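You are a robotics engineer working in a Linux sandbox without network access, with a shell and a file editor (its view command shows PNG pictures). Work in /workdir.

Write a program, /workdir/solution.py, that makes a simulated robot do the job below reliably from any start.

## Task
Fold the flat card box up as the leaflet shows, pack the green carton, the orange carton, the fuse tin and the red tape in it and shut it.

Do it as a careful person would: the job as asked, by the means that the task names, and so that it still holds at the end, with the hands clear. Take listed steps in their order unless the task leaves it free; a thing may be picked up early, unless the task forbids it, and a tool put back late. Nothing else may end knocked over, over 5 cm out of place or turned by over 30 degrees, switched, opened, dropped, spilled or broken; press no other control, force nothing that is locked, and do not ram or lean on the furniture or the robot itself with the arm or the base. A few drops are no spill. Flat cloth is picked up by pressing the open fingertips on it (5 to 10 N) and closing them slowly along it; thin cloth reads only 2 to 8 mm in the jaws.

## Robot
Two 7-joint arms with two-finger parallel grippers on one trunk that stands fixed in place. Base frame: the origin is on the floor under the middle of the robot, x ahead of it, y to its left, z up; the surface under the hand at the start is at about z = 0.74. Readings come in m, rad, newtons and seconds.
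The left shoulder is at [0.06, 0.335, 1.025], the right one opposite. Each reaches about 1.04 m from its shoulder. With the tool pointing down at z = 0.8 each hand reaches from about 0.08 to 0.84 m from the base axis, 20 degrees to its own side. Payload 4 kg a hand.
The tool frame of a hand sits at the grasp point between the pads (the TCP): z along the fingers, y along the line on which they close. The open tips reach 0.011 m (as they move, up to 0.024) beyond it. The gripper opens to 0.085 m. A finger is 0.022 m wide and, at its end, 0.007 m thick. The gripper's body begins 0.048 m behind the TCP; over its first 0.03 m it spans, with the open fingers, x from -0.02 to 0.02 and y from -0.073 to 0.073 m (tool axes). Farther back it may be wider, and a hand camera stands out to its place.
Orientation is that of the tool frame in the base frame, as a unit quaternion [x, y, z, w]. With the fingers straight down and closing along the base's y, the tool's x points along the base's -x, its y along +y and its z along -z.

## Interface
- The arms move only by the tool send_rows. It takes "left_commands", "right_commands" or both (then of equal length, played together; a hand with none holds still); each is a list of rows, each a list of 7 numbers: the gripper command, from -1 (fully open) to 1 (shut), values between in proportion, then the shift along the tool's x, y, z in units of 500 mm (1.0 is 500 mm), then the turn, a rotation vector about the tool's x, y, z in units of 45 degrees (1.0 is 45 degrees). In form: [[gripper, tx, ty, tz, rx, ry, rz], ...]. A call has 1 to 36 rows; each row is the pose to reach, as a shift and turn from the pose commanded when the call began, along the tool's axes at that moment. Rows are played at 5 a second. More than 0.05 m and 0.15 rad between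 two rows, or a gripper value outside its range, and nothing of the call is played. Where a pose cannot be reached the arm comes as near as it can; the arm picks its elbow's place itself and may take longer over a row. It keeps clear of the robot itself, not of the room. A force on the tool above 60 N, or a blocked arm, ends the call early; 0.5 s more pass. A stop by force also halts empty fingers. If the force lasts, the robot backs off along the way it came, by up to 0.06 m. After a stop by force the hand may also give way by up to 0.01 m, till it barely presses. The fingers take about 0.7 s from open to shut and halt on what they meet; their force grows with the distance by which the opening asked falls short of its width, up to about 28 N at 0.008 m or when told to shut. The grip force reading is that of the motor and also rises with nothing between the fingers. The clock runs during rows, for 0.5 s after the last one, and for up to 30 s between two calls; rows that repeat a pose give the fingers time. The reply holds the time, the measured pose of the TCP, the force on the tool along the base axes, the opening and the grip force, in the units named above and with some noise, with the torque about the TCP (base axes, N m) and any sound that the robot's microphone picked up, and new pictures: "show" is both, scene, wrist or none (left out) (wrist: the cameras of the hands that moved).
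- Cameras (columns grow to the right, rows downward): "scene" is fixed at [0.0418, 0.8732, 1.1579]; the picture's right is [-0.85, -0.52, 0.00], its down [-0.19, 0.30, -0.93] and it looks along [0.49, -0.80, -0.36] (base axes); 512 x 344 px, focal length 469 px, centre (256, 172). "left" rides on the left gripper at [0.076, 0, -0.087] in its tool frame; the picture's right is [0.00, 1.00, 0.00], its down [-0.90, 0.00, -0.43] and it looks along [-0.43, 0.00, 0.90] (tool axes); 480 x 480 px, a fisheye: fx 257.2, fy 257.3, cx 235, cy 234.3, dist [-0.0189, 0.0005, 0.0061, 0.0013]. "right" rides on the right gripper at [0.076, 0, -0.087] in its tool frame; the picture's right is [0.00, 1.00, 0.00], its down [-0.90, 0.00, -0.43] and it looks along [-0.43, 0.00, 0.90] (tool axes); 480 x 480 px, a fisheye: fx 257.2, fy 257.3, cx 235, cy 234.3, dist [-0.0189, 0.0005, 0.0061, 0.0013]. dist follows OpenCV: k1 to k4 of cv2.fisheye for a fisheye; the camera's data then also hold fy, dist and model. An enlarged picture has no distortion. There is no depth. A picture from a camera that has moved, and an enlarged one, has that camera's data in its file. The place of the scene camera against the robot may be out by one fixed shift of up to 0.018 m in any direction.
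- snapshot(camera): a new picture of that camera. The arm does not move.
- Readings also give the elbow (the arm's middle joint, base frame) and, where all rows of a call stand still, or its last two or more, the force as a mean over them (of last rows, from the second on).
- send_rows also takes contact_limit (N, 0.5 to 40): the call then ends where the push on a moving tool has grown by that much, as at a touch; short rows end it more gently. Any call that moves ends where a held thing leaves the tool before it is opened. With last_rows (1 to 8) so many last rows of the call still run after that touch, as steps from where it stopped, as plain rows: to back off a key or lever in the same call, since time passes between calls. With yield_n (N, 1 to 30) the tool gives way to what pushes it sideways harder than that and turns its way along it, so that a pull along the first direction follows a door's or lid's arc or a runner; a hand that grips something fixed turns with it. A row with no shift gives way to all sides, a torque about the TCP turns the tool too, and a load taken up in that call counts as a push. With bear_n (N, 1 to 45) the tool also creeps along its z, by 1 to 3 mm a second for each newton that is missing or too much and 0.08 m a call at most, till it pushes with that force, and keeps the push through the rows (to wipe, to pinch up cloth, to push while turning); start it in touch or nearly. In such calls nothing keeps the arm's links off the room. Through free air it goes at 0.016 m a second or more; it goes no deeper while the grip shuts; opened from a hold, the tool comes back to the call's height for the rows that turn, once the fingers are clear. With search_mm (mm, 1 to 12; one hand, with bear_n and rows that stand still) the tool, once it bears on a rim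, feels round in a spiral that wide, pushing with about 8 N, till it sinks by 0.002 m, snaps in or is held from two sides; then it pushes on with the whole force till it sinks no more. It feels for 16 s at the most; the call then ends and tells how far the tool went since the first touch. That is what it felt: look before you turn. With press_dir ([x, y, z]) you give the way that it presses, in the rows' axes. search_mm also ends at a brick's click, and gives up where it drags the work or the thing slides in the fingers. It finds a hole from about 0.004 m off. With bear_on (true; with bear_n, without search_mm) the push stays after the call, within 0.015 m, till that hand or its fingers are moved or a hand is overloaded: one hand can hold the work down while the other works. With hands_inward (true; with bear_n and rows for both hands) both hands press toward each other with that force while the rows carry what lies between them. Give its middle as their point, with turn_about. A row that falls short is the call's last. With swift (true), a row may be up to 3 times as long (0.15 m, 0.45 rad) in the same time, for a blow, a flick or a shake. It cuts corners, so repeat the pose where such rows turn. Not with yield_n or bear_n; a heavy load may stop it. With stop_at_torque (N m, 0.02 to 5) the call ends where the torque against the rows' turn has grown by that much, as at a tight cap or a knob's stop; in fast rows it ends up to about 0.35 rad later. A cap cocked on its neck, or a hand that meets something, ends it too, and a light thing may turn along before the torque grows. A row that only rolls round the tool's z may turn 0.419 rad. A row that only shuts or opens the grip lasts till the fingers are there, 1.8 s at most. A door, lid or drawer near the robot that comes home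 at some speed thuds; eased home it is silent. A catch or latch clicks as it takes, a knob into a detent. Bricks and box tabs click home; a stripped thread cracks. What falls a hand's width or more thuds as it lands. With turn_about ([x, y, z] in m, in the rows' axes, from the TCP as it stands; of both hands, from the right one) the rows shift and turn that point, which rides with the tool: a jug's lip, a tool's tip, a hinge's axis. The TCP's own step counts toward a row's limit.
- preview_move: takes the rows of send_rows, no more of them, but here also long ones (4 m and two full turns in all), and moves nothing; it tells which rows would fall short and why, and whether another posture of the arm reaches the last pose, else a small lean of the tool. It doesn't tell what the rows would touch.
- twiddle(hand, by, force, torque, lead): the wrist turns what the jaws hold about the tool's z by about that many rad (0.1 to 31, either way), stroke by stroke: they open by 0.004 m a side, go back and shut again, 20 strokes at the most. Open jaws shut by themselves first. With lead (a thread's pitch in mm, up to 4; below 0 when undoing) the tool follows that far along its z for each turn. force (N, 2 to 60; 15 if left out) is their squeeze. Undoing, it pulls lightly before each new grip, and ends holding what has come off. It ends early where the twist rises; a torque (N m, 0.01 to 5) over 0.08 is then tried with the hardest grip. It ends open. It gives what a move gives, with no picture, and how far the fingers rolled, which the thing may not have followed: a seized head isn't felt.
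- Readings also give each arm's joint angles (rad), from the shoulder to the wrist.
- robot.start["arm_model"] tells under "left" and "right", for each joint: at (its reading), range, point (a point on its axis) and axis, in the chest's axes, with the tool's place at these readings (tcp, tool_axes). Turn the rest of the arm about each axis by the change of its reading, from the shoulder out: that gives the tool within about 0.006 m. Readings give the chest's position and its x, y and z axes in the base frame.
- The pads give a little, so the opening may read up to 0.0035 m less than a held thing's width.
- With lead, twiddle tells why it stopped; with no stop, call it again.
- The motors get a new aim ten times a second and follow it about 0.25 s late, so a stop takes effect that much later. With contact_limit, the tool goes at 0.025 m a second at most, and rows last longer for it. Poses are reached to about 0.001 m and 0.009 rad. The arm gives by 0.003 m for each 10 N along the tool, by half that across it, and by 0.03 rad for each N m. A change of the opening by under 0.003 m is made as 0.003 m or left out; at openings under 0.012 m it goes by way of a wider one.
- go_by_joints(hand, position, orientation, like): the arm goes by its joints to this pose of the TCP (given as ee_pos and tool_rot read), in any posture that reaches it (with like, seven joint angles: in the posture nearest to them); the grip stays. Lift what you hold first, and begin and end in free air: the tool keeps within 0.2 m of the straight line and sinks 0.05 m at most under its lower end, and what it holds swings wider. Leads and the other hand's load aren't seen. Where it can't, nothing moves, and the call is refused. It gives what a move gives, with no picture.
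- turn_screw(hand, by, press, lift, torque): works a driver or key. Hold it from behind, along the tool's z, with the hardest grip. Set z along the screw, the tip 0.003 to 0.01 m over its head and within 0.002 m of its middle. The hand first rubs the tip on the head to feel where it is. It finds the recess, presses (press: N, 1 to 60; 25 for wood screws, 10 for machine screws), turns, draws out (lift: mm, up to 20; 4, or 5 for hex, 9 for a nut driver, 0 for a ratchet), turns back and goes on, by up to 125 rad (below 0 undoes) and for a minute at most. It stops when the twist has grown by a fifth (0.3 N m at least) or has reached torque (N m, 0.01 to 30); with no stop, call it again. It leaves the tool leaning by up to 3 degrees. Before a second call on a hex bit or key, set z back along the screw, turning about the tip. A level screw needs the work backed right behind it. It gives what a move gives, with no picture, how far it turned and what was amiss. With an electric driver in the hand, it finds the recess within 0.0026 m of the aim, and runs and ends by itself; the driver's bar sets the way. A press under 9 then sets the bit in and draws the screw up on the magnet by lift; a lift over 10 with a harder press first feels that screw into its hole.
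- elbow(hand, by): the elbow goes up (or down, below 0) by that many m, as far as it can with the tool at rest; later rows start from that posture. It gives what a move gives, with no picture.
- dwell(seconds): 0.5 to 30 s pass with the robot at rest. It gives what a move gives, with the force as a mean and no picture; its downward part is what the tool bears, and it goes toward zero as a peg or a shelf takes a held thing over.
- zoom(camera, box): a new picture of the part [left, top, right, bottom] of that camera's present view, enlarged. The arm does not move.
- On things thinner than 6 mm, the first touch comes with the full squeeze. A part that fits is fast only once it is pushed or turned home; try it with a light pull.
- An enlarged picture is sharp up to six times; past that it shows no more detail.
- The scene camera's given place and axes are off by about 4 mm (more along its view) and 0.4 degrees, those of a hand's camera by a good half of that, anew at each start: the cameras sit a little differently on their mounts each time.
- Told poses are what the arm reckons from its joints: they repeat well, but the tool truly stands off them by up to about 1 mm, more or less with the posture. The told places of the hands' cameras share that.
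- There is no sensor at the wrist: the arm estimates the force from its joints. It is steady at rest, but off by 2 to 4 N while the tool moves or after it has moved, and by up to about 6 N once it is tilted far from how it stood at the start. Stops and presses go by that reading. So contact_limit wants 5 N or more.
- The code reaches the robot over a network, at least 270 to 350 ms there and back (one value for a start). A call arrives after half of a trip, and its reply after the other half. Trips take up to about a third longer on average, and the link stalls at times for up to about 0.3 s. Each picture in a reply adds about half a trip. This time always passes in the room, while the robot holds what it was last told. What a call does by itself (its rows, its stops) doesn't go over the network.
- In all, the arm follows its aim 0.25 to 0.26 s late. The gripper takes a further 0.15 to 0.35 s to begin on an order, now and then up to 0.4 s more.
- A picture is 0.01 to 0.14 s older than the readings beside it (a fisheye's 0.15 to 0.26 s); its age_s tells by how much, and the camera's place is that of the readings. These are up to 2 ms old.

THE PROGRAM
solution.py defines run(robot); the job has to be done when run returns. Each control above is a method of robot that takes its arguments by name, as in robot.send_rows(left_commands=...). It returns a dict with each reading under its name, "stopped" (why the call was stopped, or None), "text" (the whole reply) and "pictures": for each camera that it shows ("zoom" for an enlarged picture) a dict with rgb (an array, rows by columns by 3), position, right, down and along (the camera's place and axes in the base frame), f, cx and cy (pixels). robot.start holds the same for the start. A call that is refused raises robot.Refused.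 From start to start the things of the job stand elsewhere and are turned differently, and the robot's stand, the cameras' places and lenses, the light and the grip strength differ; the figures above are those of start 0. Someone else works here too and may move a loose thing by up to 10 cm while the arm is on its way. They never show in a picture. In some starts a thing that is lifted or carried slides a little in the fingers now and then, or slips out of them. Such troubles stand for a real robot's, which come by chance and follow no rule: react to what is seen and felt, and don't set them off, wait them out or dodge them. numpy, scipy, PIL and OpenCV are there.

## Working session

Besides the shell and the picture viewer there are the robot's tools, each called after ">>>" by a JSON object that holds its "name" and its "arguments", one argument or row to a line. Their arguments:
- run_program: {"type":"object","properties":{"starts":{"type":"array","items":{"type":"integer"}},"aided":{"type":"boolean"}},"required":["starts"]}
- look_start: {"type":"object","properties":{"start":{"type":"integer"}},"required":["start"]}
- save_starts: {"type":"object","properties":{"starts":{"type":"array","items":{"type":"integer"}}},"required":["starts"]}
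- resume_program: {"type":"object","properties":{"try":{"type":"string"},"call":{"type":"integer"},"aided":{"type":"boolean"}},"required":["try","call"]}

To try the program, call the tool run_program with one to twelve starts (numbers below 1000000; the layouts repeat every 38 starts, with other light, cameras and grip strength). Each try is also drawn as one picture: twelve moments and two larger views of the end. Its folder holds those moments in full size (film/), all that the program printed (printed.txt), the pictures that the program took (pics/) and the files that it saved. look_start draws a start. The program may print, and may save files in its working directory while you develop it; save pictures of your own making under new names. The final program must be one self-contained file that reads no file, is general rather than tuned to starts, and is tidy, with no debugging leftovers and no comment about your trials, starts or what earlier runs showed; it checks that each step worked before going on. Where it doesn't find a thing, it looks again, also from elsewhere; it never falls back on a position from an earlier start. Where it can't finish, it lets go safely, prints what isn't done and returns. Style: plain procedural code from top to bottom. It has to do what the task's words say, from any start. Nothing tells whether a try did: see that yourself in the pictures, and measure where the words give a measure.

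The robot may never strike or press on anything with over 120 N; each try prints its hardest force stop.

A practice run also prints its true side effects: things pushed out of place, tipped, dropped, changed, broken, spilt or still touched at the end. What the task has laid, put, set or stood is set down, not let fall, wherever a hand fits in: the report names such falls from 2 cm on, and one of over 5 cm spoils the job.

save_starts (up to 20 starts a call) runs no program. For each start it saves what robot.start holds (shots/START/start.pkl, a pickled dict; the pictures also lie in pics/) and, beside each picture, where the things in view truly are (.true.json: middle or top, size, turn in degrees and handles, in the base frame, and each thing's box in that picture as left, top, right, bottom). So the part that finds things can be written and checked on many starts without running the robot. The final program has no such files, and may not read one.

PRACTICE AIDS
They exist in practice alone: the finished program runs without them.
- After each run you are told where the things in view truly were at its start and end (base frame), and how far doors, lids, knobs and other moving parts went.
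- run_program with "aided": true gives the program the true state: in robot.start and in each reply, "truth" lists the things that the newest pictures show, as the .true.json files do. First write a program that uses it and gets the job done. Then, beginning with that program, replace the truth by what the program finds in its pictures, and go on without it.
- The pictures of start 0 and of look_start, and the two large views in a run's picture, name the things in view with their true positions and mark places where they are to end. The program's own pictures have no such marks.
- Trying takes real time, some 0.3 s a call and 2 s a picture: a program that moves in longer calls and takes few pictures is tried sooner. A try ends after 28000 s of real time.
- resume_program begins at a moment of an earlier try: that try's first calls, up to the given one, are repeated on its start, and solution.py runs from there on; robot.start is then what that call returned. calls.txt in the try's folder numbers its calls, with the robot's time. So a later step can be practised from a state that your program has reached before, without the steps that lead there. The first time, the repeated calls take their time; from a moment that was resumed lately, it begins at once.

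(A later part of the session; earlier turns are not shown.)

```bash
cd /workdir; cat src/a_head.py src/b_vision.py vt.py t1.py
```

```text
"""Folds a flat card box, packs four goods in it and shuts it.

Box frame: origin on the table under the middle of the box's floor, X across the box,
Y from the front wall toward the lid, Z up. Lengths are in metres, angles in degrees.
"""
import re
from types import SimpleNamespace

import cv2
import numpy as np
from scipy.ndimage import gaussian_filter1d, map_coordinates
from scipy.spatial.transform import Rotation

HANDS = ('left', 'right')
OWN_SIDE = {'left': np.array([0., 1., 0.]), 'right': np.array([0., -1., 0.])}
UP = np.array([0., 0., 1.])
OPEN, SHUT = -1., 1.
STROKE = 0.085          # widest opening of the jaws
TIP = 0.024             # how far the shut fingertips reach beyond the TCP
TABLE = 0.74
CARD = 0.0027           # thickness of the card


def strip(near, far, half_near, half_far):
    return [(-half_near, near), (half_near, near), (half_far, far), (-half_far, far)]


# Panel: (panel it hangs on, way it points when flat, place of its crease along that way,
# outline in the flat blank, beginning with the crease).
PANELS = {
    'floor': (None, (0, 1), 0., strip(-0.0815, 0.0815, 0.0965, 0.0965)),
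    'front wall': ('floor', (0, -1), 0.0815, strip(-0.0815, -0.1265, 0.098, 0.098)),
    'wall top': ('front wall', (0, -1), 0.1265, strip(-0.1265, -0.1325, 0.0955, 0.0955)),
    'inner wall': ('wall top', (0, -1), 0.1325, strip(-0.1325, -0.1785, 0.0935, 0.091)),
    'back wall': ('floor', (0, 1), 0.0815, strip(0.0815, 0.126, 0.0965, 0.0965)),
    'lid': ('back wall', (0, 1), 0.126, strip(0.126, 0.278, 0.0925, 0.0925)),
    'lid flap': ('lid', (0, 1), 0.278, strip(0.278, 0.315, 0.086, 0.075)),
}
SIDES = {'left': -1, 'right': 1}
for side, sign in SIDES.items():
    for name, parent, way, crease, outline in (
            ('side', 'floor', (sign, 0), 0.0965,
             [(0.0965, -0.0785), (0.0965, 0.0785), (0.1413, 0.0785), (0.1413, -0.0785)]),
            ('front ear', side + ' side', (0, -1), 0.0785,
             [(0.0997, -0.0785), (0.1397, -0.0785), (0.1397, -0.1178), (0.1297, -0.1378), (0.0997, -0.1378)]),
            ('back ear', side + ' side', (0, 1), 0.0785,
             [(0.0997, 0.0785), (0.1397, 0.0785), (0.1397, 0.1095), (0.1297, 0.1295), (0.0997, 0.1295)]),
            ('lid wing', 'lid', (sign, 0), 0.0925,
             [(0.0925, 0.132), (0.0925, 0.271), (0.128, 0.2575), (0.128, 0.172), (0.1185, 0.151), (0.1065, 0.138)])):
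        PANELS[f'{side} {name}'] = (parent, way, crease, [(sign * x, y) for x, y in outline])

S = SimpleNamespace()   # the robot, its last reply, and what is known about the box


class Failed(Exception):
    """A step that could not be done."""


# ---------------------------------------------------------------- geometry

def unit(v):
    return np.asarray(v, float) / np.linalg.norm(v)


def turn(axis, angle):
    return Rotation.from_rotvec(unit(axis) * np.radians(angle)).as_matrix()


def cos(angle):
    return np.cos(np.radians(angle))


def sin(angle):
    return np.sin(np.radians(angle))


def rising(way, angle):
    """The level direction `way`, raised by `angle`."""
    return way * cos(angle) + UP * sin(angle)


def box_way(x, y, z=0.):
    """A direction of the box frame in the base frame."""
    return turn(UP, S.box['yaw']) @ (x, y, z)


def box_point(x, y, z=0.):
    """A point of the box frame in the base frame."""
    return np.array([S.box['x'], S.box['y'], TABLE]) + box_way(x, y, z)


def panel_frames(box):
    """For each panel, the rotation and shift that take the flat blank to where the panel is."""
    frames = {}
    for name, (parent, (x, y), crease, _) in PANELS.items():
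        if parent is None:
            frames[name] = turn(UP, box['yaw']), np.array([box['x'], box['y'], TABLE + CARD / 2])
        elif box[name] == 0:
            frames[name] = frames[parent]
        else:
            rotation, shift = frames[parent]
            fold, hinge = turn((y, -x, 0), box[name]), np.array([x, y, 0]) * crease
            frames[name] = rotation @ fold, shift + rotation @ (hinge - fold @ hinge)
    return frames


# ---------------------------------------------------------------- pictures

def project(view, points):
    """Pixels at which a hand camera shows points of the base frame."""
    p = (points - view.position) @ view.axes
    radius = np.hypot(p[..., 0], p[..., 1]) + 1e-9
    angle = np.minimum(np.arctan2(radius, p[..., 2]), 1.5)
    bent = angle * np.polyval([*view.dist[::-1], 1], angle ** 2)
    return view.centre + view.focus * p[..., :2] * (bent / radius)[..., None]


def sample(image, pixels):
    return map_coordinates(image, [pixels[..., 1], pixels[..., 0]], order=1)


def mount(view, error):
    """Places a view's camera, given the error of its mount (shift in mm, turn in degrees)."""
    view.position = view.told_position + view.told_axes @ error[:3] / 1000
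    view.axes = view.told_axes @ Rotation.from_rotvec(np.radians(error[3:])).as_matrix()


def make_view(hand, picture):
    """A hand camera's picture, with its brightness and paleness and where they can be used."""
    rgb = cv2.GaussianBlur(picture['rgb'].astype(np.float32), (0, 0), 0.7) + 8
    view = SimpleNamespace(
        hand=hand, rgb=rgb, dist=np.array(picture['dist']), told_position=np.array(picture['position']),
        told_axes=np.column_stack([picture['right'], picture['down'], picture['along']]),
        centre=np.array([picture['cx'], picture['cy']]), focus=np.array([picture['f'], picture['fy']]),
        layers=[np.log(rgb[..., 1]), 1.6 * np.log(rgb[..., 2] / rgb[..., 0])])
    mount(view, S.mount_error[hand])
    dark = (rgb.max(axis=2) < 0.3 * np.percentile(rgb[..., 0], 75)).astype(np.uint8)
    dark = cv2.dilate(cv2.morphologyEx(dark, cv2.MORPH_OPEN, np.ones((7, 7))), np.ones((9, 9)))
    dark[:4] = dark[-4:] = dark[:, :4] = dark[:, -4:] = 1
    view.clear = 1 - dark.astype(np.float32)
    return view


def cut_edges():
    """Cuts the panels' outlines into short pieces: panel, both ends, outward normal, whether on a crease."""
    pieces = []
    for name, (parent, _, _, outline) in PANELS.items():
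        corners = np.array([(x, y, 0) for x, y in outline])
        for k, (a, b) in enumerate(zip(corners, np.roll(corners, -1, axis=0))):
            outward = unit(np.cross(b - a, UP))
            outward *= np.sign(outward @ (a - corners.mean(axis=0)))
            ends = np.linspace(a, b, round(np.linalg.norm(b - a) / 0.014) + 1)
            for start, end in zip(ends, ends[1:]):
                beyond = tuple(((start + end) / 2 + outward * 0.0003)[:2] * 1000)
                joined = any(cv2.pointPolygonTest(np.float32(other[3]) * 1000, beyond, False) > 0
                             for other in PANELS.values())
                on_crease = k == 0 and parent is not None
                if on_crease or not joined:
                    pieces.append((name, (start, end), outward, on_crease))
    panel, ends, outward, on_crease = map(np.array, zip(*pieces))
    return SimpleNamespace(panel=panel, ends=ends, outward=outward, on_crease=on_crease,
                           index=np.array([list(PANELS).index(name) for name in panel]))


EDGES = cut_edges()


def edge_lines(box, eye, frames=None):
    """The ends of the edge pieces in the base frame, on the line that an eye sees of each."""
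    rotation, shift = (np.array(part)[EDGES.index] for part in zip(*(frames or panel_frames(box)).values()))
    ends = np.einsum('nij,nkj->nki', rotation, EDGES.ends) + shift[:, None]
    normal, outward = rotation[:, :, 2], np.einsum('nij,nj->ni', rotation, EDGES.outward)
    to_eye = eye - ends[:, 0]
    cut_hidden = (np.sum(to_eye * outward, axis=1) < 0) & ~EDGES.on_crease
    facing = np.sign(np.sum(to_eye * normal, axis=1))
    return ends + (normal * (facing * cut_hidden)[:, None] * CARD / 2)[:, None]


def visible_edges(box, view):
    """The edge pieces in a picture: their ends in pixels and which of them nothing hides."""
    frames = panel_frames(box)
    ends = edge_lines(box, view.position, frames)
    pixels = project(view, ends)
    folded = np.array([abs(box.get(name, 0)) > 30 for name in PANELS])[EDGES.index]
    seen = (~EDGES.on_crease | folded) & (sample(view.clear, pixels).min(axis=1) > 0.9)
    seen &= np.linalg.norm(pixels[:, 1] - pixels[:, 0], axis=1) > 3
    for name, (rotation, shift) in frames.items():
        eye, points = (view.position - shift) @ rotation, (ends.mean(axis=1) - shift) @ rotation
        behind = seen & (points[:, 2] * np.sign(eye[2]) < -CARD * 0.7)
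        if behind.any():
            hit = (eye + (points[behind] - eye) * (eye[2] / (eye[2] - points[behind, 2]))[:, None])[:, :2]
            corners = np.array(PANELS[name][3])
            along, to_hit = np.roll(corners, -1, axis=0) - corners, hit[:, None] - corners
            hand_side = np.sign(along[:, 0] * to_hit[..., 1] - along[:, 1] * to_hit[..., 0])
            seen[behind] = abs(hand_side.sum(axis=1)) < len(corners)
    return pixels, seen


def contrast(view, ends, offsets):
    """How sharply a picture changes across edge pieces, at offsets (pixels) along their normals."""
    along = ends[:, 1] - ends[:, 0]
    normal = along[:, ::-1] * (1, -1) / np.linalg.norm(along, axis=1)[:, None]
    spots = ends[:, :1] + along[:, None] * np.linspace(0.1, 0.9, 5)[:, None]
    spots = spots[:, :, None] + normal[:, None, None] * np.asarray(offsets)[:, None]
    step = normal[:, None, None]
    change = sum((sample(layer, spots + step) - sample(layer, spots - step)) ** 2 for layer in view.layers)
    return np.sqrt(change).mean(axis=1), normal


def support(box, views, panels=PANELS):
    """For each visible edge piece of these panels, how well the pictures bear it out, from 0 to 1."""
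    marks = []
    for view in views:
        pixels, seen = visible_edges(box, view)
        seen &= np.isin(EDGES.panel, list(panels))
        found = contrast(view, pixels[seen], [-1, 0, 1])[0].max(axis=1)
        marks.append(np.clip((found - 0.08) / 0.17, 0, 1))
    return np.concatenate(marks)


def refine(box, views, angles=(), calibrate=False, reaches=(8, 5, 3, 2)):
    """Fits the box's place, these fold angles and, if asked, the cameras' mounts to the pictures' edges."""
    keys = ['x', 'y', 'yaw', *angles]
    scale = np.array([0.001, 0.001, 0.2] + [1.] * len(angles))
    hands = HANDS if calibrate else ()
    prior = np.array([0.02] * 3 + [0.05] * len(angles) + [0.4, 0.4, 0.4, 4, 4, 4] * len(hands))

    def apply(values):
        for k, hand in enumerate(hands):
            S.mount_error[hand] = values[len(keys) + 6 * k:][:6]
            for view in views:
                if view.hand == hand:
                    mount(view, S.mount_error[hand])
        return {**box, **{key: box[key] + change for key, change in zip(keys, values[:len(keys)] * scale)}}

    def across(values):
        trial = apply(values)
        frames = panel_frames(trial)
        return np.concatenate([
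            np.sum(project(view, edge_lines(trial, view.position, frames)[seen]).mean(axis=1) * normal, axis=1)
            for view, seen, normal in used])

    values = np.concatenate([np.zeros(len(keys)), *(S.mount_error[hand] for hand in hands)])
    for reach in reaches:
        used, shift, weight = [], [], []
        offsets = np.arange(-reach - 1, reach + 1.1, 0.25)
        for view in views:
            pixels, seen = visible_edges(apply(values), view)
            found, normal = contrast(view, pixels[seen], offsets)
            found = gaussian_filter1d(found, 4, axis=1)
            best = np.argmax(found * np.exp(-0.3 * (offsets / reach) ** 2), axis=1)
            used.append((view, seen, normal))
            shift.append(offsets[best])
            weight.append(np.clip((found.max(axis=1) - 0.07) / 0.15, 0, 1) * (abs(offsets[best]) <= reach))
        shift, weight, base = np.concatenate(shift), np.concatenate(weight), across(values)
        slope = np.column_stack([(across(values + 0.1 * e) - base) / 0.1 for e in np.eye(len(values))])
        change = np.zeros(len(values))
        for spread in np.geomspace(reach, 0.8, 6):
            trust = weight / (1 + ((shift - slope @ change) / spread) ** 2) ** 2
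            change = np.linalg.solve(slope.T * trust @ slope + np.diag(prior ** 2),
                                     slope.T * trust @ shift - prior ** 2 * values)
        values = values + change
    return apply(values)


def plan_view(image, view, xs, ys, z):
    """A picture redrawn from straight above on the plane at height z; rows go along x, columns along y."""
    points = np.stack(np.meshgrid(xs, ys, [z], indexing='ij'), axis=-1)[:, :, 0]
    return cv2.remap(image, project(view, points).astype(np.float32), None, cv2.INTER_LINEAR)


def search(box, views, span, yaws):
    """The box's best place within `span` of where it was taken to be, among these yaws."""
    cell, margin, slack = 0.004, 88, int(span / 0.004)
    grid = np.arange(-margin - slack, margin + slack + 1) * cell
    middle = np.array([box['x'], box['y'], TABLE])
    ends = (edge_lines(box, middle + UP) - middle) @ turn(UP, box['yaw'])
    spots, along = ends.mean(axis=1), ends[:, 1] - ends[:, 0]
    level = np.round((spots[:, 2] - CARD) / 0.011)
    useful = ~EDGES.on_crease & (level < 6) & (abs(along[:, 2]) < 0.005)
    maps = {}
    for height in np.unique(level[useful]):
        total, count = 0, 0.3
        for view in views:
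            plans = [plan_view(cv2.GaussianBlur(image, (0, 0), 1.2), view, middle[0] + grid, middle[1] + grid,
                               TABLE + CARD + height * 0.011) for image in (*view.layers, view.clear)]
            clear = cv2.erode(plans.pop(), np.ones((3, 3))) > 0.99
            slopes = [np.gradient(plan) for plan in plans]
            change = [np.hypot(*(dy * cos(a) - dx * sin(a) for dx, dy in slopes)) for a in range(0, 180, 15)]
            total, count = total + np.clip(np.array(change) / 0.15, 0, 1) * clear, count + clear
        maps[height] = [cv2.GaussianBlur(m, (0, 0), 1) - cv2.GaussianBlur(m, (0, 0), 5) for m in total / count]
    best, size = (-np.inf,), 2 * slack + 1
    for yaw in yaws:
        cells = np.round(spots @ turn(UP, yaw).T / cell).astype(int) + margin
        heading = np.round((np.degrees(np.arctan2(along[:, 1], along[:, 0])) + yaw) / 15).astype(int) % 12
        score = sum(maps[z][k][i:i + size, j:j + size]
                    for z, k, (i, j, _) in zip(level[useful], heading[useful], cells[useful]))
        best = max(best, (score.max(), yaw, *np.unravel_index(score.argmax(), score.shape)))
    return {**box, 'x': box['x'] + (best[2] - slack) * cell, 'y': box['y'] + (best[3] - slack) * cell,
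            'yaw': best[1]}
import pickle,json,time,sys,glob
exec(open('src/a_head.py').read()+open('src/b_vision.py').read())
from PIL import Image,ImageDraw
def shot(s):
    d=pickle.load(open(f'shots/{s}/start.pkl','rb')); T={}
    for c in ('scene','right','left'):
        t=json.load(open(f'shots/{s}/pics/000_{c}.true.json'))
        T.update({x['name'].replace('flat card box ',''):x for x in (t if isinstance(t,list) else t['things'])})
    return d,T
def true_box(T):
    b=T['flat card box']; x,y=b['centre'][:2]; yaw=b['yaw']
    if all(k in T for k in ('left side','right side','front wall','back wall')):
        p=[np.array(T[k]['pivot']) for k in ('left side','right side','front wall','back wall')]
        x,y=np.mean(p+[b['centre']],0)[:2]; e=unit(p[1]-p[0]); f=unit(p[3]-p[2]); yaw=np.degrees(np.arctan2(e[1]-f[0],e[0]+f[1]))
    return dict(x=x,y=y,yaw=yaw,**{k:T[k]['now'] for k in PANELS if k in T and 'now' in T[k]})
def overlay(view,box,k=2):
    im=Image.fromarray(np.clip(view.rgb-8,0,255).astype(np.uint8)).resize((480*k,480*k),Image.BICUBIC); D=ImageDraw.Draw(im)
    px,seen=visible_edges(box,view); c=contrast(view,px[seen],[-1,0,1])[0].max(axis=1)
    for (a,b),v in zip(px[seen],c):
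        D.line([*((a*.8+b*.2+.5)*k),*((a*.2+b*.8+.5)*k)],fill=(0,255,0) if v>.2 else (0,128,255) if v>.12 else (255,0,0))
    return im
FLAT={k:0 for k in PANELS if k!='floor'}
from vt import *
out=[]
for s in range(38):
    d,T=shot(s); S.mount_error={h:np.zeros(6) for h in HANDS}; t0=time.time()
    views=[make_view(h,d['pictures'][h]) for h in HANDS]
    b=search(dict(FLAT,x=.5,y=.08,yaw=0),views,.24,np.arange(-180,180,2)); t1=time.time()
    b2=refine(b,views[:1]); tb=true_box(T)
    out.append('%d (%.2f,%.2f,%.0f) e=%.0f,%.0f,%.1f s%.2f'%(s,tb['x'],tb['y'],tb['yaw'],(b2['x']-tb['x'])*1e3,(b2['y']-tb['y'])*1e3,b2['yaw']-tb['yaw'],support(b2,views[:1]).mean()))
    if s in(17,22): overlay(views[0],b2).save(f'o{s}.png')
print('\n'.join(' | '.join(out[i:i+3]) for i in range(0,38,3))); print(t1-t0,time.time()-t1,len(EDGES.panel))
```

```bash
cd /workdir; cat lib1.py
```

```text
import numpy as np, cv2, pickle, re
from scipy.spatial.transform import Rotation as Rot
from PIL import Image
class S: pass
G=S()
HANDS=('left','right')
LOG=[]
def log(*a):
    s=' '.join(str(np.round(x,4)) if isinstance(x,(np.ndarray,float)) else str(x) for x in a)
    open('log.txt','a').write(s+'\n')
def measured(h): return np.array(G.r[h+'_ee_pos']), Rot.from_quat(G.r[h+'_tool_rot']).as_matrix()
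def init(robot,grip=None):
    G.robot=robot; G.r=robot.start
    if 'left_ee_pos' not in G.r: G.r=robot.dwell(seconds=0.5)
    G.grip={h:float(np.clip(1-2*G.r[h+'_width']/0.085,-1,1)) for h in HANDS}
    for h in HANDS:
        if G.grip[h]>0.93: G.grip[h]=1.
    G.cmd={h:measured(h) for h in HANDS}
def unit(v): v=np.array(v,float); return v/np.linalg.norm(v)
def frame(z,x):
    z=unit(z); x=np.array(x,float); x=unit(x-z*(x@z))
    return np.column_stack([x,np.cross(z,x),z])
def rot(axis,deg): return Rot.from_rotvec(unit(axis)*np.radians(deg)).as_matrix()
def between(a,b,t):
    return a[0]+(b[0]-a[0])*t, a[1]@Rot.from_rotvec(Rot.from_matrix(a[1].T@b[1]).as_rotvec()*t).as_matrix()
def play(paths,step=0.04,turn=0.13,hold=0,**kw):
    """paths: hand -> list of (p,R[,grip]); equal lengths"""
    hs=list(paths); n=len(paths[hs[0]])
    seq={h:[] for h in hs}; cur={h:G.cmd[h] for h in hs}; g={h:G.grip[h] for h in hs}
    for i in range(n):
        m=1
        for h in hs:
            w=paths[h][i]
            m=max(m,np.ceil(np.linalg.norm(w[0]-cur[h][0])/step-1e-6),np.ceil(Rot.from_matrix(cur[h][1].T@w[1]).magnitude()/turn-1e-6))
        for h in hs:
            w=paths[h][i]; w=(np.array(w[0],float),)+tuple(w[1:])
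            if len(w)>2: g[h]=w[2]
            seq[h]+=[(*between(cur[h],w,k/m),g[h]) for k in range(1,int(m)+1)]; cur[h]=w[:2]
    for h in hs: seq[h]+=[seq[h][-1]]*hold
    N=len(seq[hs[0]]); show=kw.pop('show',None)
    i=0
    while i<N:
        args={}; j=min(i+36,N)
        for h in hs:
            p0,R0=G.cmd[h]
            args[h+'_commands']=[[float(v) for v in (gg,*(R0.T@(p-p0)/0.5),*(Rot.from_matrix(R0.T@R).as_rotvec()/(np.pi/4)))] for p,R,gg in seq[h][i:j]]
        if show and j>=N: args['show']=show
        G.r=G.robot.send_rows(**args,**kw); why=G.r['stopped']
        slipped=bool(why) and 'left the tool' in why
        if slipped: j=i+int(re.search(r'row (\d+)',why).group(1))
        for h in hs:
            w=seq[h][j-1]; G.cmd[h]=w[:2]; G.grip[h]=w[2]
        if why or 'bear_n' in kw:
            for h in hs: G.cmd[h]=measured(h)
        extra=[l for l in G.r['text'].split('\n') if not l.startswith(('left_','right_','chest','clock')) and 'joints allow' not in l and 'stops so far' not in l and 'stopped in row' not in l]
        if extra: log('   >',' | '.join(extra)[:400])
        if 'out of reach' in G.r['text'] or 'leant' in G.r['text']: raise Stop('reach')
        if why:
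            log('   stopped',why[:75])
            if not slipped: break
        i=j
    return G.r
def move(h,p,R=None,g=None,**kw):
    R=G.cmd[h][1] if R is None else R
    return play({h:[(np.array(p,float),R,G.grip[h] if g is None else g)]},**kw)
def state(tag,h):
    p,R=measured(h)
    log(tag,h,'t=%.1f'%G.r['clock'],'p',p,'err mm',np.round((p-G.cmd[h][0])*1e3,1),'deg %.1f'%np.degrees(Rot.from_matrix(R.T@G.cmd[h][1]).magnitude()),'F',G.r[h+'_ft_force'],'w',G.r[h+'_width'])
def truth(r=None): return {t['name'].replace('flat card box ',''):t for t in (r or G.r).get('truth',[])}
def angles(tag='',r=None):
    T=truth(r); b=T.get('flat card box',{})
    log(tag,b.get('centre'),b.get('yaw'),b.get('tilt'),' '.join('%s=%.0f'%(''.join(w[0] for w in k.split()).upper() if k.count(' ') else k,t['now']) for k,t in sorted(T.items()) if 'now' in t and abs(t['now'])>0.6))
def project(c,P):
    P=np.asarray(P,float)-c['position']
    x,y,z=P@c['right'],P@c['down'],P@c['along']
    if c.get('model')=='fisheye':
        r=np.hypot(x,y)+1e-12; t=np.arctan2(r,z); k=c['dist']
        td=t*(1+k[0]*t**2+k[1]*t**4+k[2]*t**6+k[3]*t**8)
        return np.stack([c['cx']+c['f']*td*x/r,c['cy']+c['fy']*td*y/r],-1)
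    return np.stack([c['cx']+c['f']*x/z,c['cy']+c.get('fy',c['f'])*y/z],-1)
def zoom_at(cam,c,P,half):
    u,v=project(c,P); H,W=c['rgb'].shape[:2]; hv=half*H/W
    u=np.clip(u,half,W-half); v=np.clip(v,hv,H-hv)
    return G.robot.zoom(camera=cam,box=[int(u-half),int(v-hv),int(u+half),int(v+hv)])
def true_frame(r=None):
    T=truth(r)
    piv=[np.array(T[k]['pivot']) for k in ('left side','right side','front wall','back wall')]
    ex=unit(piv[1]-piv[0]); e2=unit(piv[3]-piv[2]); ex=unit(ex+np.array([e2[1],-e2[0],0])); ex[2]=0
    o=np.mean(piv,0); o[2]=0.74
    return o,np.column_stack([ex,[-ex[1],ex[0],0],[0,0,1]])
```

```bash
cd /workdir; cat ops2.py
```

```text
UP=np.array([0,0,1.])
TIP=0.024; T=0.0027
def W(x,y,z=0.): return G.o+G.B@np.array([x,y,z])
def V(x,y,z=0.): return G.B@np.array([x,y,z])
def lean(toward,deg,xdir):
    t=unit(toward); a=np.radians(deg)
    return frame(-(UP*np.cos(a)+t*np.sin(a)),xdir)
def tip(p,R,g=1.): return np.array(p)-R[:,2]*TIP,R,g
def relocate(h=None):
    if h: G.r=G.robot.snapshot(camera=h)
    T_=truth(); b=T_['flat card box']
    if all(k in T_ for k in ('left side','right side','front wall','back wall')): G.o,G.B=true_frame()
    else:
        G.B=rot(UP,b['yaw']); G.o=np.array([*b['centre'][:2],0.74])
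def sync(h):
    p,R=measured(h); c=G.cmd[h]
    if np.linalg.norm(p-c[0])>0.0015 or Rot.from_matrix(R.T@c[1]).magnitude()>0.015: G.cmd[h]=p,R
def lift(h,z=0.87,**kw):
    p,R=G.cmd[h]
    if p[2]<z-0.003: move(h,[p[0],p[1],z],hold=1,**kw); sync(h)
def azim(R): return (np.degrees(np.arctan2(R[1,0],R[0,0]))-135)%360+135
def travel(goals,z=0.87):
    """hand->(p,R,g): up, across (turning the allowed way round), stays up"""
    for h in goals: lift(h,z)
    paths={}
    for h,(p,R,g) in goals.items():
        p0,R0=G.cmd[h]; d=azim(R)-azim(R0); p1=np.array([p[0],p[1],max(p[2],z)])
        paths[h]=[(p0+(p1-p0)*t,rot(UP,d*t)@between((p0,R0),(p1,rot(UP,-d)@R),t)[1],g) for t in (1/3,2/3,1)]
    play(paths,turn=0.14)
SHOULDER={'left':np.array([0.06,0.335,1.025]),'right':np.array([0.06,-0.335,1.025])}
def stretch(h,pose): return np.linalg.norm(pose[0]-pose[1][:,2]*0.31-SHOULDER[h])
def force(h): return np.array(G.r[h+'_ft_force'])
def grip_of(w): return 1-2*w/0.085
def reach_of(w):
    dy=0.037-(0.085-w)/2
    return 0.011+np.sqrt(0.0575**2-dy**2)-0.044
def hold(h,p,R,n=25,side=np.zeros(3)):
    travel({h:tip(p,R)})
    play({h:[tip(p+UP*0.006,R)]})
    move(h,G.cmd[h][0],hold=7,bear_n=n,bear_on=True,press_dir=list(R.T@-UP))
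    f=force(h)-side; f[2]=0
    move(h,G.cmd[h][0]+f*0.0006,hold=3,bear_n=n,bear_on=True,press_dir=list(R.T@-UP)); state('hold',h)
def drag(o1,yaw1):
    yaw0=np.degrees(np.arctan2(G.B[1,0],G.B[0,0])); o0=G.o.copy(); d=yaw1-yaw0
    side={'left':1,'right':-1}
    def at(h,t,z):
        R=lean([-0.5,side[h],0],12,rot(UP,{'left':400,'right':290}[h])@[1,0,0])
        return tip(o0+(o1-o0)*t+rot(UP,d*(t-0.5))@np.array([0,0.13*side[h],z]),R)
    travel({h:at(h,0,0.01) for h in HANDS})
    play({h:[at(h,0,T+0.005)] for h in HANDS})
    play({h:[at(h,0,T+0.005)]*6+[at(h,t,T+0.005) for t in np.linspace(0,1,17)[1:]] for h in HANDS},hold=2,bear_n=12)
    for h in HANDS: state('drag',h)
    play({h:[(G.cmd[h][0]+UP*0.11,G.cmd[h][1])] for h in HANDS},hold=1,show='wrist')
    for h in HANDS: sync(h)
    angles('dragged'); relocate()
def pry(h,H,u,L,xdir,top=55,N=14):
    R=lean(u,5,xdir); s=np.sign(R[:,1]@u)
    edge=np.array([0,0.0425*s,0.011])
    at=lambda d,z: (H+u*d+UP*z-R@edge,R,-1.)
    travel({h:at(L+0.009,0.1)})
    play({h:[at(L+0.009,0.006)]},hold=1)
    play({h:[at(L+0.009,-0.005)]},step=0.002,contact_limit=6)
    p,Rm=measured(h); z0=(p+Rm@edge-H)[2]-0.0005
    play({h:[at(L-0.007,z0)]},hold=3,step=0.003); state('push',h)
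    p,Rm=measured(h); e=(p+Rm@edge-H)@u; f=force(h)@u
    off=np.clip((e-L+0.007)*N/max(f,1),N/2200,N/1150)
    log('z0',z0,'edge',e,'f',f,'off',off)
    r=e-off
    play({h:[at(r,z0)]+[at(r*np.cos(a),z0+(r+off*0.55)*np.sin(a)) for a in np.radians(np.linspace(0,top,10)[1:])]},hold=1,step=0.004,show='wrist'); state('pried',h); angles()
    a=np.radians(top)
    play({h:[at((L+0.004)*np.cos(a),z0+(L+0.002)*np.sin(a)),at(L+0.012,L*0.9)]},step=0.006,show='wrist'); angles('set')
def overfold(h,H,u,L,xdir,a0=18,top=155,tilt=20,d=0.011,press=24):
    while stretch(h,tip(H+u*(L+0.02),lean(u,tilt,xdir)))>0.705: tilt-=1
    log('tilt',tilt)
    R=lean(u,tilt,xdir); back=R[:,1]*np.sign(R[:,1]@u)
    def at(c): return tip(c+back*0.0065,R)
    def on(a):
        a=np.radians(a); e=u*np.cos(a)+UP*np.sin(a); n=u*np.sin(a)-UP*np.cos(a)
        c=H+UP*T/2+n*T/2+e*L+(R[:,2]*d if a<np.radians(90-tilt) else -e*d)
        c=c+n*max(0,-(back@n)*0.013)
        c[2]=max(c[2],H[2]+0.005)
        return at(c)
    c0=H+u*(L+0.012)
    play({h:[at(c0+UP*0.04),at(c0+UP*0.005)]},hold=1)
    play({h:[on(a) for a in np.linspace(a0,top,18)]},step=0.01)
    if press: move(h,G.cmd[h][0],hold=20,bear_n=press,press_dir=list(R.T@-UP),show='wrist'); state('over',h); angles()
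    G.cmd[h]=(G.cmd[h][0]-UP*press*0.0004,G.cmd[h][1])
    play({h:[on(a) for a in np.linspace(top,80 if press else 40,6)]+[at(H+u*(0.02 if press else 0.04)+UP*0.07)]},step=0.015,hold=1,show='wrist'); sync(h); angles('set')
def ear(h,sx,sy,R,top=155,r=0.036,z=0.016,a0=-70):
    C=W(sx*0.0965,sy*0.0785,z)
    def on(a):
        a=np.radians(a); e=V(-sx*np.sin(a),sy*np.cos(a)); n=V(sx*np.cos(a),sy*np.sin(a))
        return C+e*r+n*(abs(n@R[:,0])*0.011+abs(n@R[:,1])*0.010+T/2)
    s=on(a0)
    travel({h:tip(s,R)},0.85)
    play({h:[tip(s,R)]})
    play({h:[tip(on(a),R) for a in np.linspace(a0,top,20)]},step=0.012,hold=1,show='wrist'); state('ear',h); angles()
    play({h:[tip(on(a),R) for a in np.linspace(top,70,6)]+[tip(on(70)+UP*0.06,R)]},step=0.02,show='wrist'); angles('set')
def chain(th,rho,r=0.044):
    dirn=lambda a: np.array([-np.cos(np.radians(a)),np.sin(np.radians(a))])
    return np.array([0,T/2])+dirn(th)*0.045+dirn(th+max(rho-20,0))*0.006+dirn(th+rho)*r+dirn(th+rho-90)*T/2
def step(h,tag,pts,show='wrist',hold=1,**k):
    play({h:pts},hold=hold,show=show,**k); state(tag,h); angles()
def crease_front(h,x0=0.):
    X,Y=V(1,0),V(0,1)
    def lead(y,z,tilt=20):
        R=lean(-Y,tilt,X); fwd=R[:,1]*np.sign(R[:,1]@Y)
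        return tip(W(x0,y-0.0815,z)-fwd*0.0065,R)
    down=np.array([np.sin(np.radians(20)),-np.cos(np.radians(20))])*0.009
    play({h:[lead(-0.11,0.05),lead(-0.11,0.006)]},hold=1)
    pts=[chain(8*t,15+70*t)+down for t in np.linspace(0,1,8)]
    step(h,'lift',[lead(y,max(z,0.006)) for y,z in pts],step=0.01)
    step(h,'deep',[lead(*chain(4,88,0.029))],step=0.005)
    step(h,'mid',[lead(*chain(4+44*t,88+14*t,0.029),20-10*t) for t in np.linspace(0,1,7)],step=0.008)
    step(h,'roll',[lead(*chain(48-10*t,102+33*t,0.029),10-5*t) for t in np.linspace(0,1,5)],step=0.008)
    step(h,'back',[lead(*chain(38,110,0.029),10),lead(*chain(25,70,0.033),20),lead(-0.075,0.06)],step=0.012)
def lock_front(h,x0=0.):
    X,Y=V(1,0),V(0,1)
    def jaws(y,z,tilt,w):
        R=lean(-Y,tilt,X); fwd=R[:,1]*np.sign(R[:,1]@Y)
        return W(x0,y-0.0815,z)+fwd*w/2-R[:,2]*reach_of(w),R,grip_of(w)
    lift(h,0.86)
    play({h:[jaws(-0.075,0.10,25,0.085),jaws(-0.065,0.008,25,0.085)]},hold=1)
    pts=[jaws(-0.036*np.cos(a),max(0.008,0.036*np.sin(a)),25+25*a/1.57,0.085) for a in np.radians(np.linspace(10,90,9))]
    step(h,'up',pts,step=0.008,show='both')
    step(h,'d2',[jaws(0,0.036,50,w) for w in np.linspace(0.085,0.045,7)])
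    step(h,'d3',[jaws(0,0.036,50-30*t,0.045-0.012*t) for t in np.linspace(0,1,7)])
    step(h,'d4',[jaws(0,0.036-0.008*t,20-15*t,0.033-0.007*t) for t in np.linspace(0,1,6)],show='both')
    step(h,'d5',[jaws(0,0.028-0.012*t,5-5*t,0.026-0.012*t) for t in np.linspace(0,1,6)])
    p=jaws(-0.001,0.014,0,0.0087)
    step(h,'d6',[p[:2]+(1.,)]*5)
    p=jaws(-0.001,0.006,0,0.0087)
    step(h,'d7',[p[:2]+(1.,)],step=0.003)
    play({h:[p[:2]+(grip_of(0.03),)]},hold=4)
    lift(h,0.86,show='both'); angles('set')

class Stop(Exception): pass
def need(name,lo):
    t=truth().get(name)
    if t and t['now']<lo: raise Stop(name)
def jaws_at(x0,y,z,tilt,w):
    X,Y=V(1,0),V(0,1)
    R=lean(-Y,tilt,X); fwd=R[:,1]*np.sign(R[:,1]@Y)
    return W(x0,y-0.0815,z)+fwd*w/2-R[:,2]*reach_of(w),R,grip_of(w)
def roll_in(h,x0=0.,r=0.035):
    def at(phi,lift=0.):
        a=np.radians(phi); y=0.006+r*np.sin(a)+T/2*np.cos(a)+T/2; z=0.0463-r*np.cos(a)+T/2*np.sin(a)+lift
        zo=min(0.036,z)
        return jaws_at(x0,-T/2,zo,np.degrees(np.arctan2(z-zo,y)),np.hypot(y,z-zo))
    step(h,'d2',[jaws_at(x0,0,0.036,50,w) for w in np.linspace(0.085,0.044,5)]+[jaws_at(x0,0,0.036,50,0.044)]*2)
    step(h,'d3',[at(p) for p in np.linspace(125,90,6)])
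    step(h,'d4',[at(p) for p in np.linspace(90,55,8)])
    step(h,'d5',[at(p) for p in np.linspace(55,25,8)])
    step(h,'d6',[jaws_at(x0,-T/2,0.015,0,w) for w in np.linspace(0.022,0.0087,6)])
    p=jaws_at(x0,-T/2,0.015,0,0.0087)
    step(h,'d7',[p[:2]+(1.,)]*4)
    p=jaws_at(x0,-T/2,0.002,0,0.0087)
    step(h,'d8',[p[:2]+(1.,)],step=0.003)
    p=jaws_at(x0,-T/2,0.012,0,0.0087)
    play({h:[p[:2]+(grip_of(0.03),)]},hold=4)
    lift(h,0.86,show='both'); angles('set')
def pad_at(x0,z,tilt,w,g=None):
    """outer pad against the front wall (its tip, or the wall's top edge), tips at height z"""
    y=-T/2-max(0,(0.047-z)*np.tan(np.radians(-tilt)))
    p=jaws_at(x0,y,z,tilt,w)
    return p if g is None else p[:2]+(g,)
def roll_in(h,x0=0.,r=0.036):
    def at(phi,sink=0.):
        a=np.radians(phi); y=0.006+r*np.sin(a)+T/2*np.cos(a)+T/2; z=0.0463-r*np.cos(a)+T/2*np.sin(a)
        zo=min(0.036,z)
        return jaws_at(x0,-T/2,zo-sink,np.degrees(np.arctan2(z-zo,y)),np.hypot(y,z-zo))
    play({h:[jaws_at(x0,0,0.036,50,w) for w in np.linspace(0.085,0.044,5)]+[jaws_at(x0,0,0.036,50,0.044)]*2})
    play({h:[at(p) for p in np.linspace(125,90,6)]})
    step(h,'d4',[at(p,0.005*(90-p)/35) for p in np.linspace(90,55,8)])
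    step(h,'d5',[pad_at(x0,0.022-0.014*t,-7*t,0.038-0.008*t) for t in np.linspace(0,1,8)])
    step(h,'d6',[pad_at(x0,0.014,-7,0.027,1.)]*4)
    for t,w in ((-3,0.018),(1,0.012),(4,0.01),(0,0.009),(-6,0.011),(-14,0.015)):
        step(h,'tilt%d'%t,[pad_at(x0,0.014,t,w,1.)],turn=0.03)
    p=pad_at(x0,0.014,0,0.009)
    play({h:[p[:2]+(grip_of(0.03),)]},hold=4)
    lift(h,0.86,show='both'); angles('set')
def seat(h):
    X,Y=V(1,0),V(0,1); R=lean(-Y,0,X)
    c=W(0,-0.0815+0.005,0.05)
    play({h:[tip(c+UP*0.03,R)]},hold=2)
    play({h:[tip(c+UP*0.004,R)]})
    move(h,G.cmd[h][0],hold=10,bear_n=22,show='wrist'); state('seat',h); angles()
    lift(h,0.85,show='wrist'); angles('set')
def shift_box(h,o1,yaw1):
    X,Y=V(1,0),V(0,1); R=lean(-Y,0,X)
    c=np.array([0,-0.0785,0.02])
    play({h:[tip(W(*c)+UP*0.06,R,grip_of(0.035))]},hold=2)
    play({h:[tip(W(*c),R,grip_of(0.035))]})
    play({h:[tip(W(*c),R,1.)]},hold=3); state('pinch',h)
    G.o=np.array(o1); G.B=rot(UP,yaw1); R=lean(-V(0,1),0,V(1,0))
    play({h:[tip(W(*c),R,1.)]},step=0.015,turn=0.05,hold=1); state('moved',h)
    play({h:[tip(W(*c),R,grip_of(0.035))]},hold=3)
    lift(h,0.87,show='wrist'); angles('shifted')
def dirn(a): return V(0,1)*np.cos(np.radians(a))+UP*np.sin(np.radians(a))
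def lid_tip(bw,lid,tilt,d,x=0.):
    u=V(0,1); H=W(x,0.0815,T/2)
    R=lean(u,tilt,u); back=R[:,0]
    a=bw+lid; e=dirn(a); n=dirn(a-90)
    c=H+dirn(bw)*0.0445+e*0.152+n*T/2-dirn(max(a,90-tilt))*d
    c=c+n*max(0,-(back@n)*0.022)
    return tip(c+back*0.011,R)
def raise_back(h):
    X,u=V(1,0),V(0,1); H=W(0,0.0815,T/2)
    def at(a,g,up=0.):
        Q=rot(X,a); R=rot(u,9)@lean(u,25,u)
        c=-X*0.0925+u*0.14+rot(u,9)@UP*0.014-R[:,2]*up
        return tip(H+Q@c,Q@R,g)
    o=grip_of(0.035)
    travel({h:at(0,o,0.06)})
    play({h:[at(0,o,0.05),at(0,o)]}); play({h:[at(0,1.)]},hold=3); state('pinch',h)
    step(h,'lift',[at(a,1.) for a in np.linspace(0,50,10)],step=0.015,show='both')
    step(h,'down',[at(a,1.) for a in np.linspace(50,22,4)],step=0.015,show='both')
    play({h:[at(22,o)]},hold=3); step(h,'set',[at(22,o,0.06)],show='both')
    s=lid_tip(12,0,45,0.025); out=lambda p,d,z:(p[0]+u*d+UP*z,)+p[1:]
    travel({h:out(s,0.05,0.)},0.93); play({h:[out(s,0.05,0.),s,lid_tip(20,0,45,0.045)]})
    for a0,a1 in ((20,45),(45,70),(70,93)):
        step(h,'arc%d'%a1,[lid_tip(a,0,45,0.045-0.02*(a-20)/70) for a in np.linspace(a0,a1,8)],step=0.012,show='both')
    step(h,'rel',[lid_tip(a,0,45,0.025) for a in np.linspace(90,35,8)]+[out(lid_tip(35,0,45,0.025),0.03,0)],step=0.03,show='both')
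```

```bash
cd /workdir; cat prog.py p_shut.py p_exp.py lg.sh last.sh mont.py; ls runs | tail -5; ls runs/$(ls runs | tail -1)
```

```text
def yaw_now(): return np.degrees(np.arctan2(G.B[1,0],G.B[0,0]))
def place(goal):
    for i in range(6):
        yaw=yaw_now()
        if abs(yaw)<4 and np.linalg.norm(G.o-goal)<0.012: return
        n=int(np.ceil(abs(yaw)/65))
        drag(goal if n<=1 else np.array([min(G.o[0],0.52),0.13,0.74]),yaw-yaw/max(n,1))
def holder(o,x,y,side=np.zeros(3),park=None):
    s={'left':1,'right':-1}[o]; h=HANDS[o=='left']; Y=V(0,1)
    R=lean(s*Y,25,s*Y)
    goals={o:tip(W(x,y,0.1),R)}
    if park: goals[h]=park
    travel(goals)
    hold(o,W(x,y,T),R,side=side)
def job(robot):
    sc=robot.start['pictures']['scene']
    relocate()
    place(np.array([0.52,0.11,0.74]))
    X,Y=V(1,0),V(0,1)
    for sx in (-1,1):
        holder('right',-sx*0.02,-0.02,side=-sx*X*3,park=tip(W(sx*0.12,0.1,0.12),lean(Y,5,Y)))
        nm=('left','right')[sx>0]+' side'
        pry('left',W(sx*0.0965,0.025),sx*X,0.045,Y,top=55); need(nm,8)
        relocate()
        overfold('left',W(sx*0.0965,0.025),sx*X,0.045,Y,tilt=10); need(nm,70)
        relocate()
    holder('right',0,-0.03,park=tip(W(0.12,0.1,0.12),lean(Y,5,Y)))
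    for sx in (1,-1): ear('left',sx,1,lean(Y,5,Y))
    relocate()
    holder('left',0,0.025,side=Y*2,park=tip(W(0.0,-0.13,0.12),lean(-Y,5,-Y)))
    for sx in (1,-1): ear('right',sx,-1,lean(-Y,5,-Y))
    relocate()
    pry('right',W(0,-0.1295),-Y,0.0483,X,top=55,N=13)
    relocate()
    crease_front('right')
    relocate()
    lock_front('right')
    zoom_at('scene',sc,W(0,0,0.02),100)
def run(robot):
    init(robot)
    try: job(robot)
    except Stop as e: log('STOP',e)
def flap_tip(al,f,push,q=0.023,tilt=25):
    X,u=V(1,0),V(0,1); R=lean(-u,tilt,X); fwd=R[:,1]*np.sign(R[:,1]@u)
    c=W(0,0.0815,0.0459)+dirn(180-al)*0.152+dirn(180-al+f)*q+dirn(90-al+f)*(T/2-push)
    return tip(c-fwd*0.0065,R)
def shut_lid(h,o):
    X,u=V(1,0),V(0,1)
    R=lean(-u,35,X); c=W(0,-0.0815-T/2-0.006,0.02)
    travel({o:tip(c-u*0.01,R)}); play({o:[tip(c-u*0.01,R),tip(c,R)]},hold=1); state('stop',o)
    on=lambda b,l: lid_tip(b,l,45-10*l/90,0.075-0.015*(b-35)/55-0.012*l/90)
    play({h:[lid_tip(25,0,45,0.03),on(35,0)]})
    step(h,'up',[on(b,0) for b in np.linspace(35,90,10)],step=0.025,show='both')
    for l0,l1 in ((0,30),(30,55)):
        step(h,'lid%d'%l1,[on(90,l) for l in np.linspace(l0,l1,5)],step=0.012,show='both')
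    p=G.cmd[o][0]
    play({o:[(p-u*0.06,R),(p-u*0.06+UP*0.1,R)]})
    step(h,'lid68',[on(90,l) for l in np.linspace(55,68,3)],step=0.012,show='both')
    step(o,'take',[flap_tip(22,50,-0.03),flap_tip(22,50,0),flap_tip(21,56,0.001)],step=0.015,show='both')
    p,Rl=G.cmd[h]; Rb=lean(u,25,u); b=W(0,0.0815+T/2+0.010,0.034)
    play({h:[(p+UP*0.03+u*0.02,Rl),tip(b+u*0.03+UP*0.06,Rb),tip(b+u*0.03,Rb)]})
    step(h,'back',[tip(b,Rb)],step=0.01,show='both')
    step(o,'fold',[flap_tip(21-2*t,56+47*t,0.001+0.007*t) for t in np.linspace(0,1,8)],step=0.006,show='both'); state('',h)
    step(o,'tuck',[flap_tip(19-8*t,103,0.008) for t in np.linspace(0,1,6)],step=0.006,show='both')
    step(o,'free',[flap_tip(11,103,-0.012)],step=0.006,show='both')
    Rp=lean(-u,10,X); c=W(0,-0.055,0.05)
    play({o:[tip(c-u*0.035+UP*0.05,Rp),tip(c+UP*0.045,Rp)]})
    step(o,'down',[tip(c,Rp)],step=0.008,show='both')
    move(o,G.cmd[o][0],hold=10,bear_n=10,press_dir=list(Rp.T@-UP),show='both'); state('press',o); angles()
    lift(o,0.9,show='both'); angles('set')
    move(h,G.cmd[h][0]+u*0.03); lift(h,0.9,show='both'); angles('set')
    G.r=G.robot.dwell(seconds=10); G.r=G.robot.snapshot(camera='scene'); angles('later')
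def run(robot):
    init(robot); relocate('left'); sc=G.robot.snapshot(camera='scene')['pictures']['scene']
    X,Y=V(1,0),V(0,1)
    try:
        overfold('left',W(0,0.278),Y,0.037,X,tilt=20,top=97,press=0)
        lift('left')
        holder('right',0,-0.03)
        for sx in (1,-1): ear('left',sx,1,lean(V(0,1),5,V(0,1)),top=174,z=0.012,a0=55)
        raise_back('left')
        shut_lid('left','right')
        zoom_at('scene',sc,W(0,0,0.02),90)
    except Stop as e: log('STOP',e)
def flap_tip(al,f,push,q=0.023,tilt=25):
    X,u=V(1,0),V(0,1); R=lean(-u,tilt,X); fwd=R[:,1]*np.sign(R[:,1]@u)
    c=W(0,0.0815,0.0459)+dirn(180-al)*0.152+dirn(180-al+f)*q+dirn(90-al+f)*(T/2-push)
    return tip(c-fwd*0.0065,R)
def shut_lid(h,o):
    X,u=V(1,0),V(0,1)
    R=lean(-u,35,X); c=W(0,-0.0815-T/2-0.006,0.02)
    travel({o:tip(c-u*0.01,R)}); play({o:[tip(c-u*0.01,R),tip(c,R)]},hold=1); state('stop',o)
    on=lambda b,l: lid_tip(b,l,45-10*l/90,0.075-0.015*(b-35)/55-0.012*l/90)
    play({h:[lid_tip(25,0,45,0.03),on(35,0)]})
    step(h,'up',[on(b,0) for b in np.linspace(35,90,10)],step=0.025,show='both')
    for l0,l1 in ((0,30),(30,55)):
        step(h,'lid%d'%l1,[on(90,l) for l in np.linspace(l0,l1,5)],step=0.012,show='both')
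    p=G.cmd[o][0]
    play({o:[(p-u*0.06,R),(p-u*0.06+UP*0.1,R)]})
    step(h,'lid68',[on(90,l) for l in np.linspace(55,68,3)],step=0.012,show='both')
    step(o,'take',[flap_tip(22,50,-0.03),flap_tip(22,50,0),flap_tip(21,56,0.001)],step=0.015,show='both')
    p,Rl=G.cmd[h]; Rb=lean(u,25,u); b=W(0,0.0815+T/2+0.010,0.034)
    play({h:[(p+UP*0.03+u*0.02,Rl),tip(b+u*0.03+UP*0.06,Rb),tip(b+u*0.03,Rb)]})
    step(h,'back',[tip(b,Rb)],step=0.01,show='both')
    step(o,'fold',[flap_tip(21-2*t,56+47*t,0.001+0.007*t) for t in np.linspace(0,1,8)],step=0.006,show='both'); state('',h)
    step(o,'tuck',[flap_tip(19-8*t,103,0.008) for t in np.linspace(0,1,6)],step=0.006,show='both')
    step(o,'free',[flap_tip(11,103,-0.012)],step=0.006,show='both')
    Rp=lean(-u,10,X); c=W(0,-0.055,0.05)
    play({o:[tip(c-u*0.035+UP*0.05,Rp),tip(c+UP*0.045,Rp)]})
    step(o,'down',[tip(c,Rp)],step=0.008,show='both')
    move(o,G.cmd[o][0],hold=10,bear_n=10,press_dir=list(Rp.T@-UP),show='both'); state('press',o); angles()
    lift(o,0.9,show='both'); angles('set')
    move(h,G.cmd[h][0]+u*0.03); lift(h,0.9,show='both'); angles('set')
    G.r=G.robot.dwell(seconds=10); G.r=G.robot.snapshot(camera='scene'); angles('later')
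def run(robot):
    init(robot); relocate('left'); sc=G.robot.snapshot(camera='scene')['pictures']['scene']
    X,Y=V(1,0),V(0,1)
    try:
        overfold('left',W(0,0.278),Y,0.037,X,tilt=20,top=97,press=0)
        lift('left')
        holder('right',0,-0.03)
        for sx in (1,-1): ear('left',sx,1,lean(V(0,1),5,V(0,1)),top=174,z=0.012,a0=55)
        raise_back('left')
        shut_lid('left','right')
        zoom_at('scene',sc,W(0,0,0.02),90)
    except Stop as e: log('STOP',e)
#!/bin/bash
cat $(./last.sh)/log.txt | sed -E "s/ ($1)=-?[0-9]+//g"
#!/bin/bash
ls -d /workdir/runs/* | sort -t/ -k4 -n | tail -${1:-1}
import sys,glob
from PIL import Image,ImageDraw
out=sys.argv[1]; cols=int(sys.argv[2]); fs=sys.argv[3:]
ims=[Image.open(f).convert('RGB') for f in fs]
w=max(i.width for i in ims);h=max(i.height for i in ims)
M=Image.new('RGB',(w*cols,h*((len(ims)+cols-1)//cols)))
for k,(i,f) in enumerate(zip(ims,fs)):
    ImageDraw.Draw(i).text((2,2),f.split('/')[-1],fill=(255,255,0))
    M.paste(i,((k%cols)*w,(k//cols)*h))
M.save(out)
028_start8
029_start8
030_start8
031_start8
032_start8
calls.txt
film
film.png
log.txt
pics
printed.txt
solution.py
```

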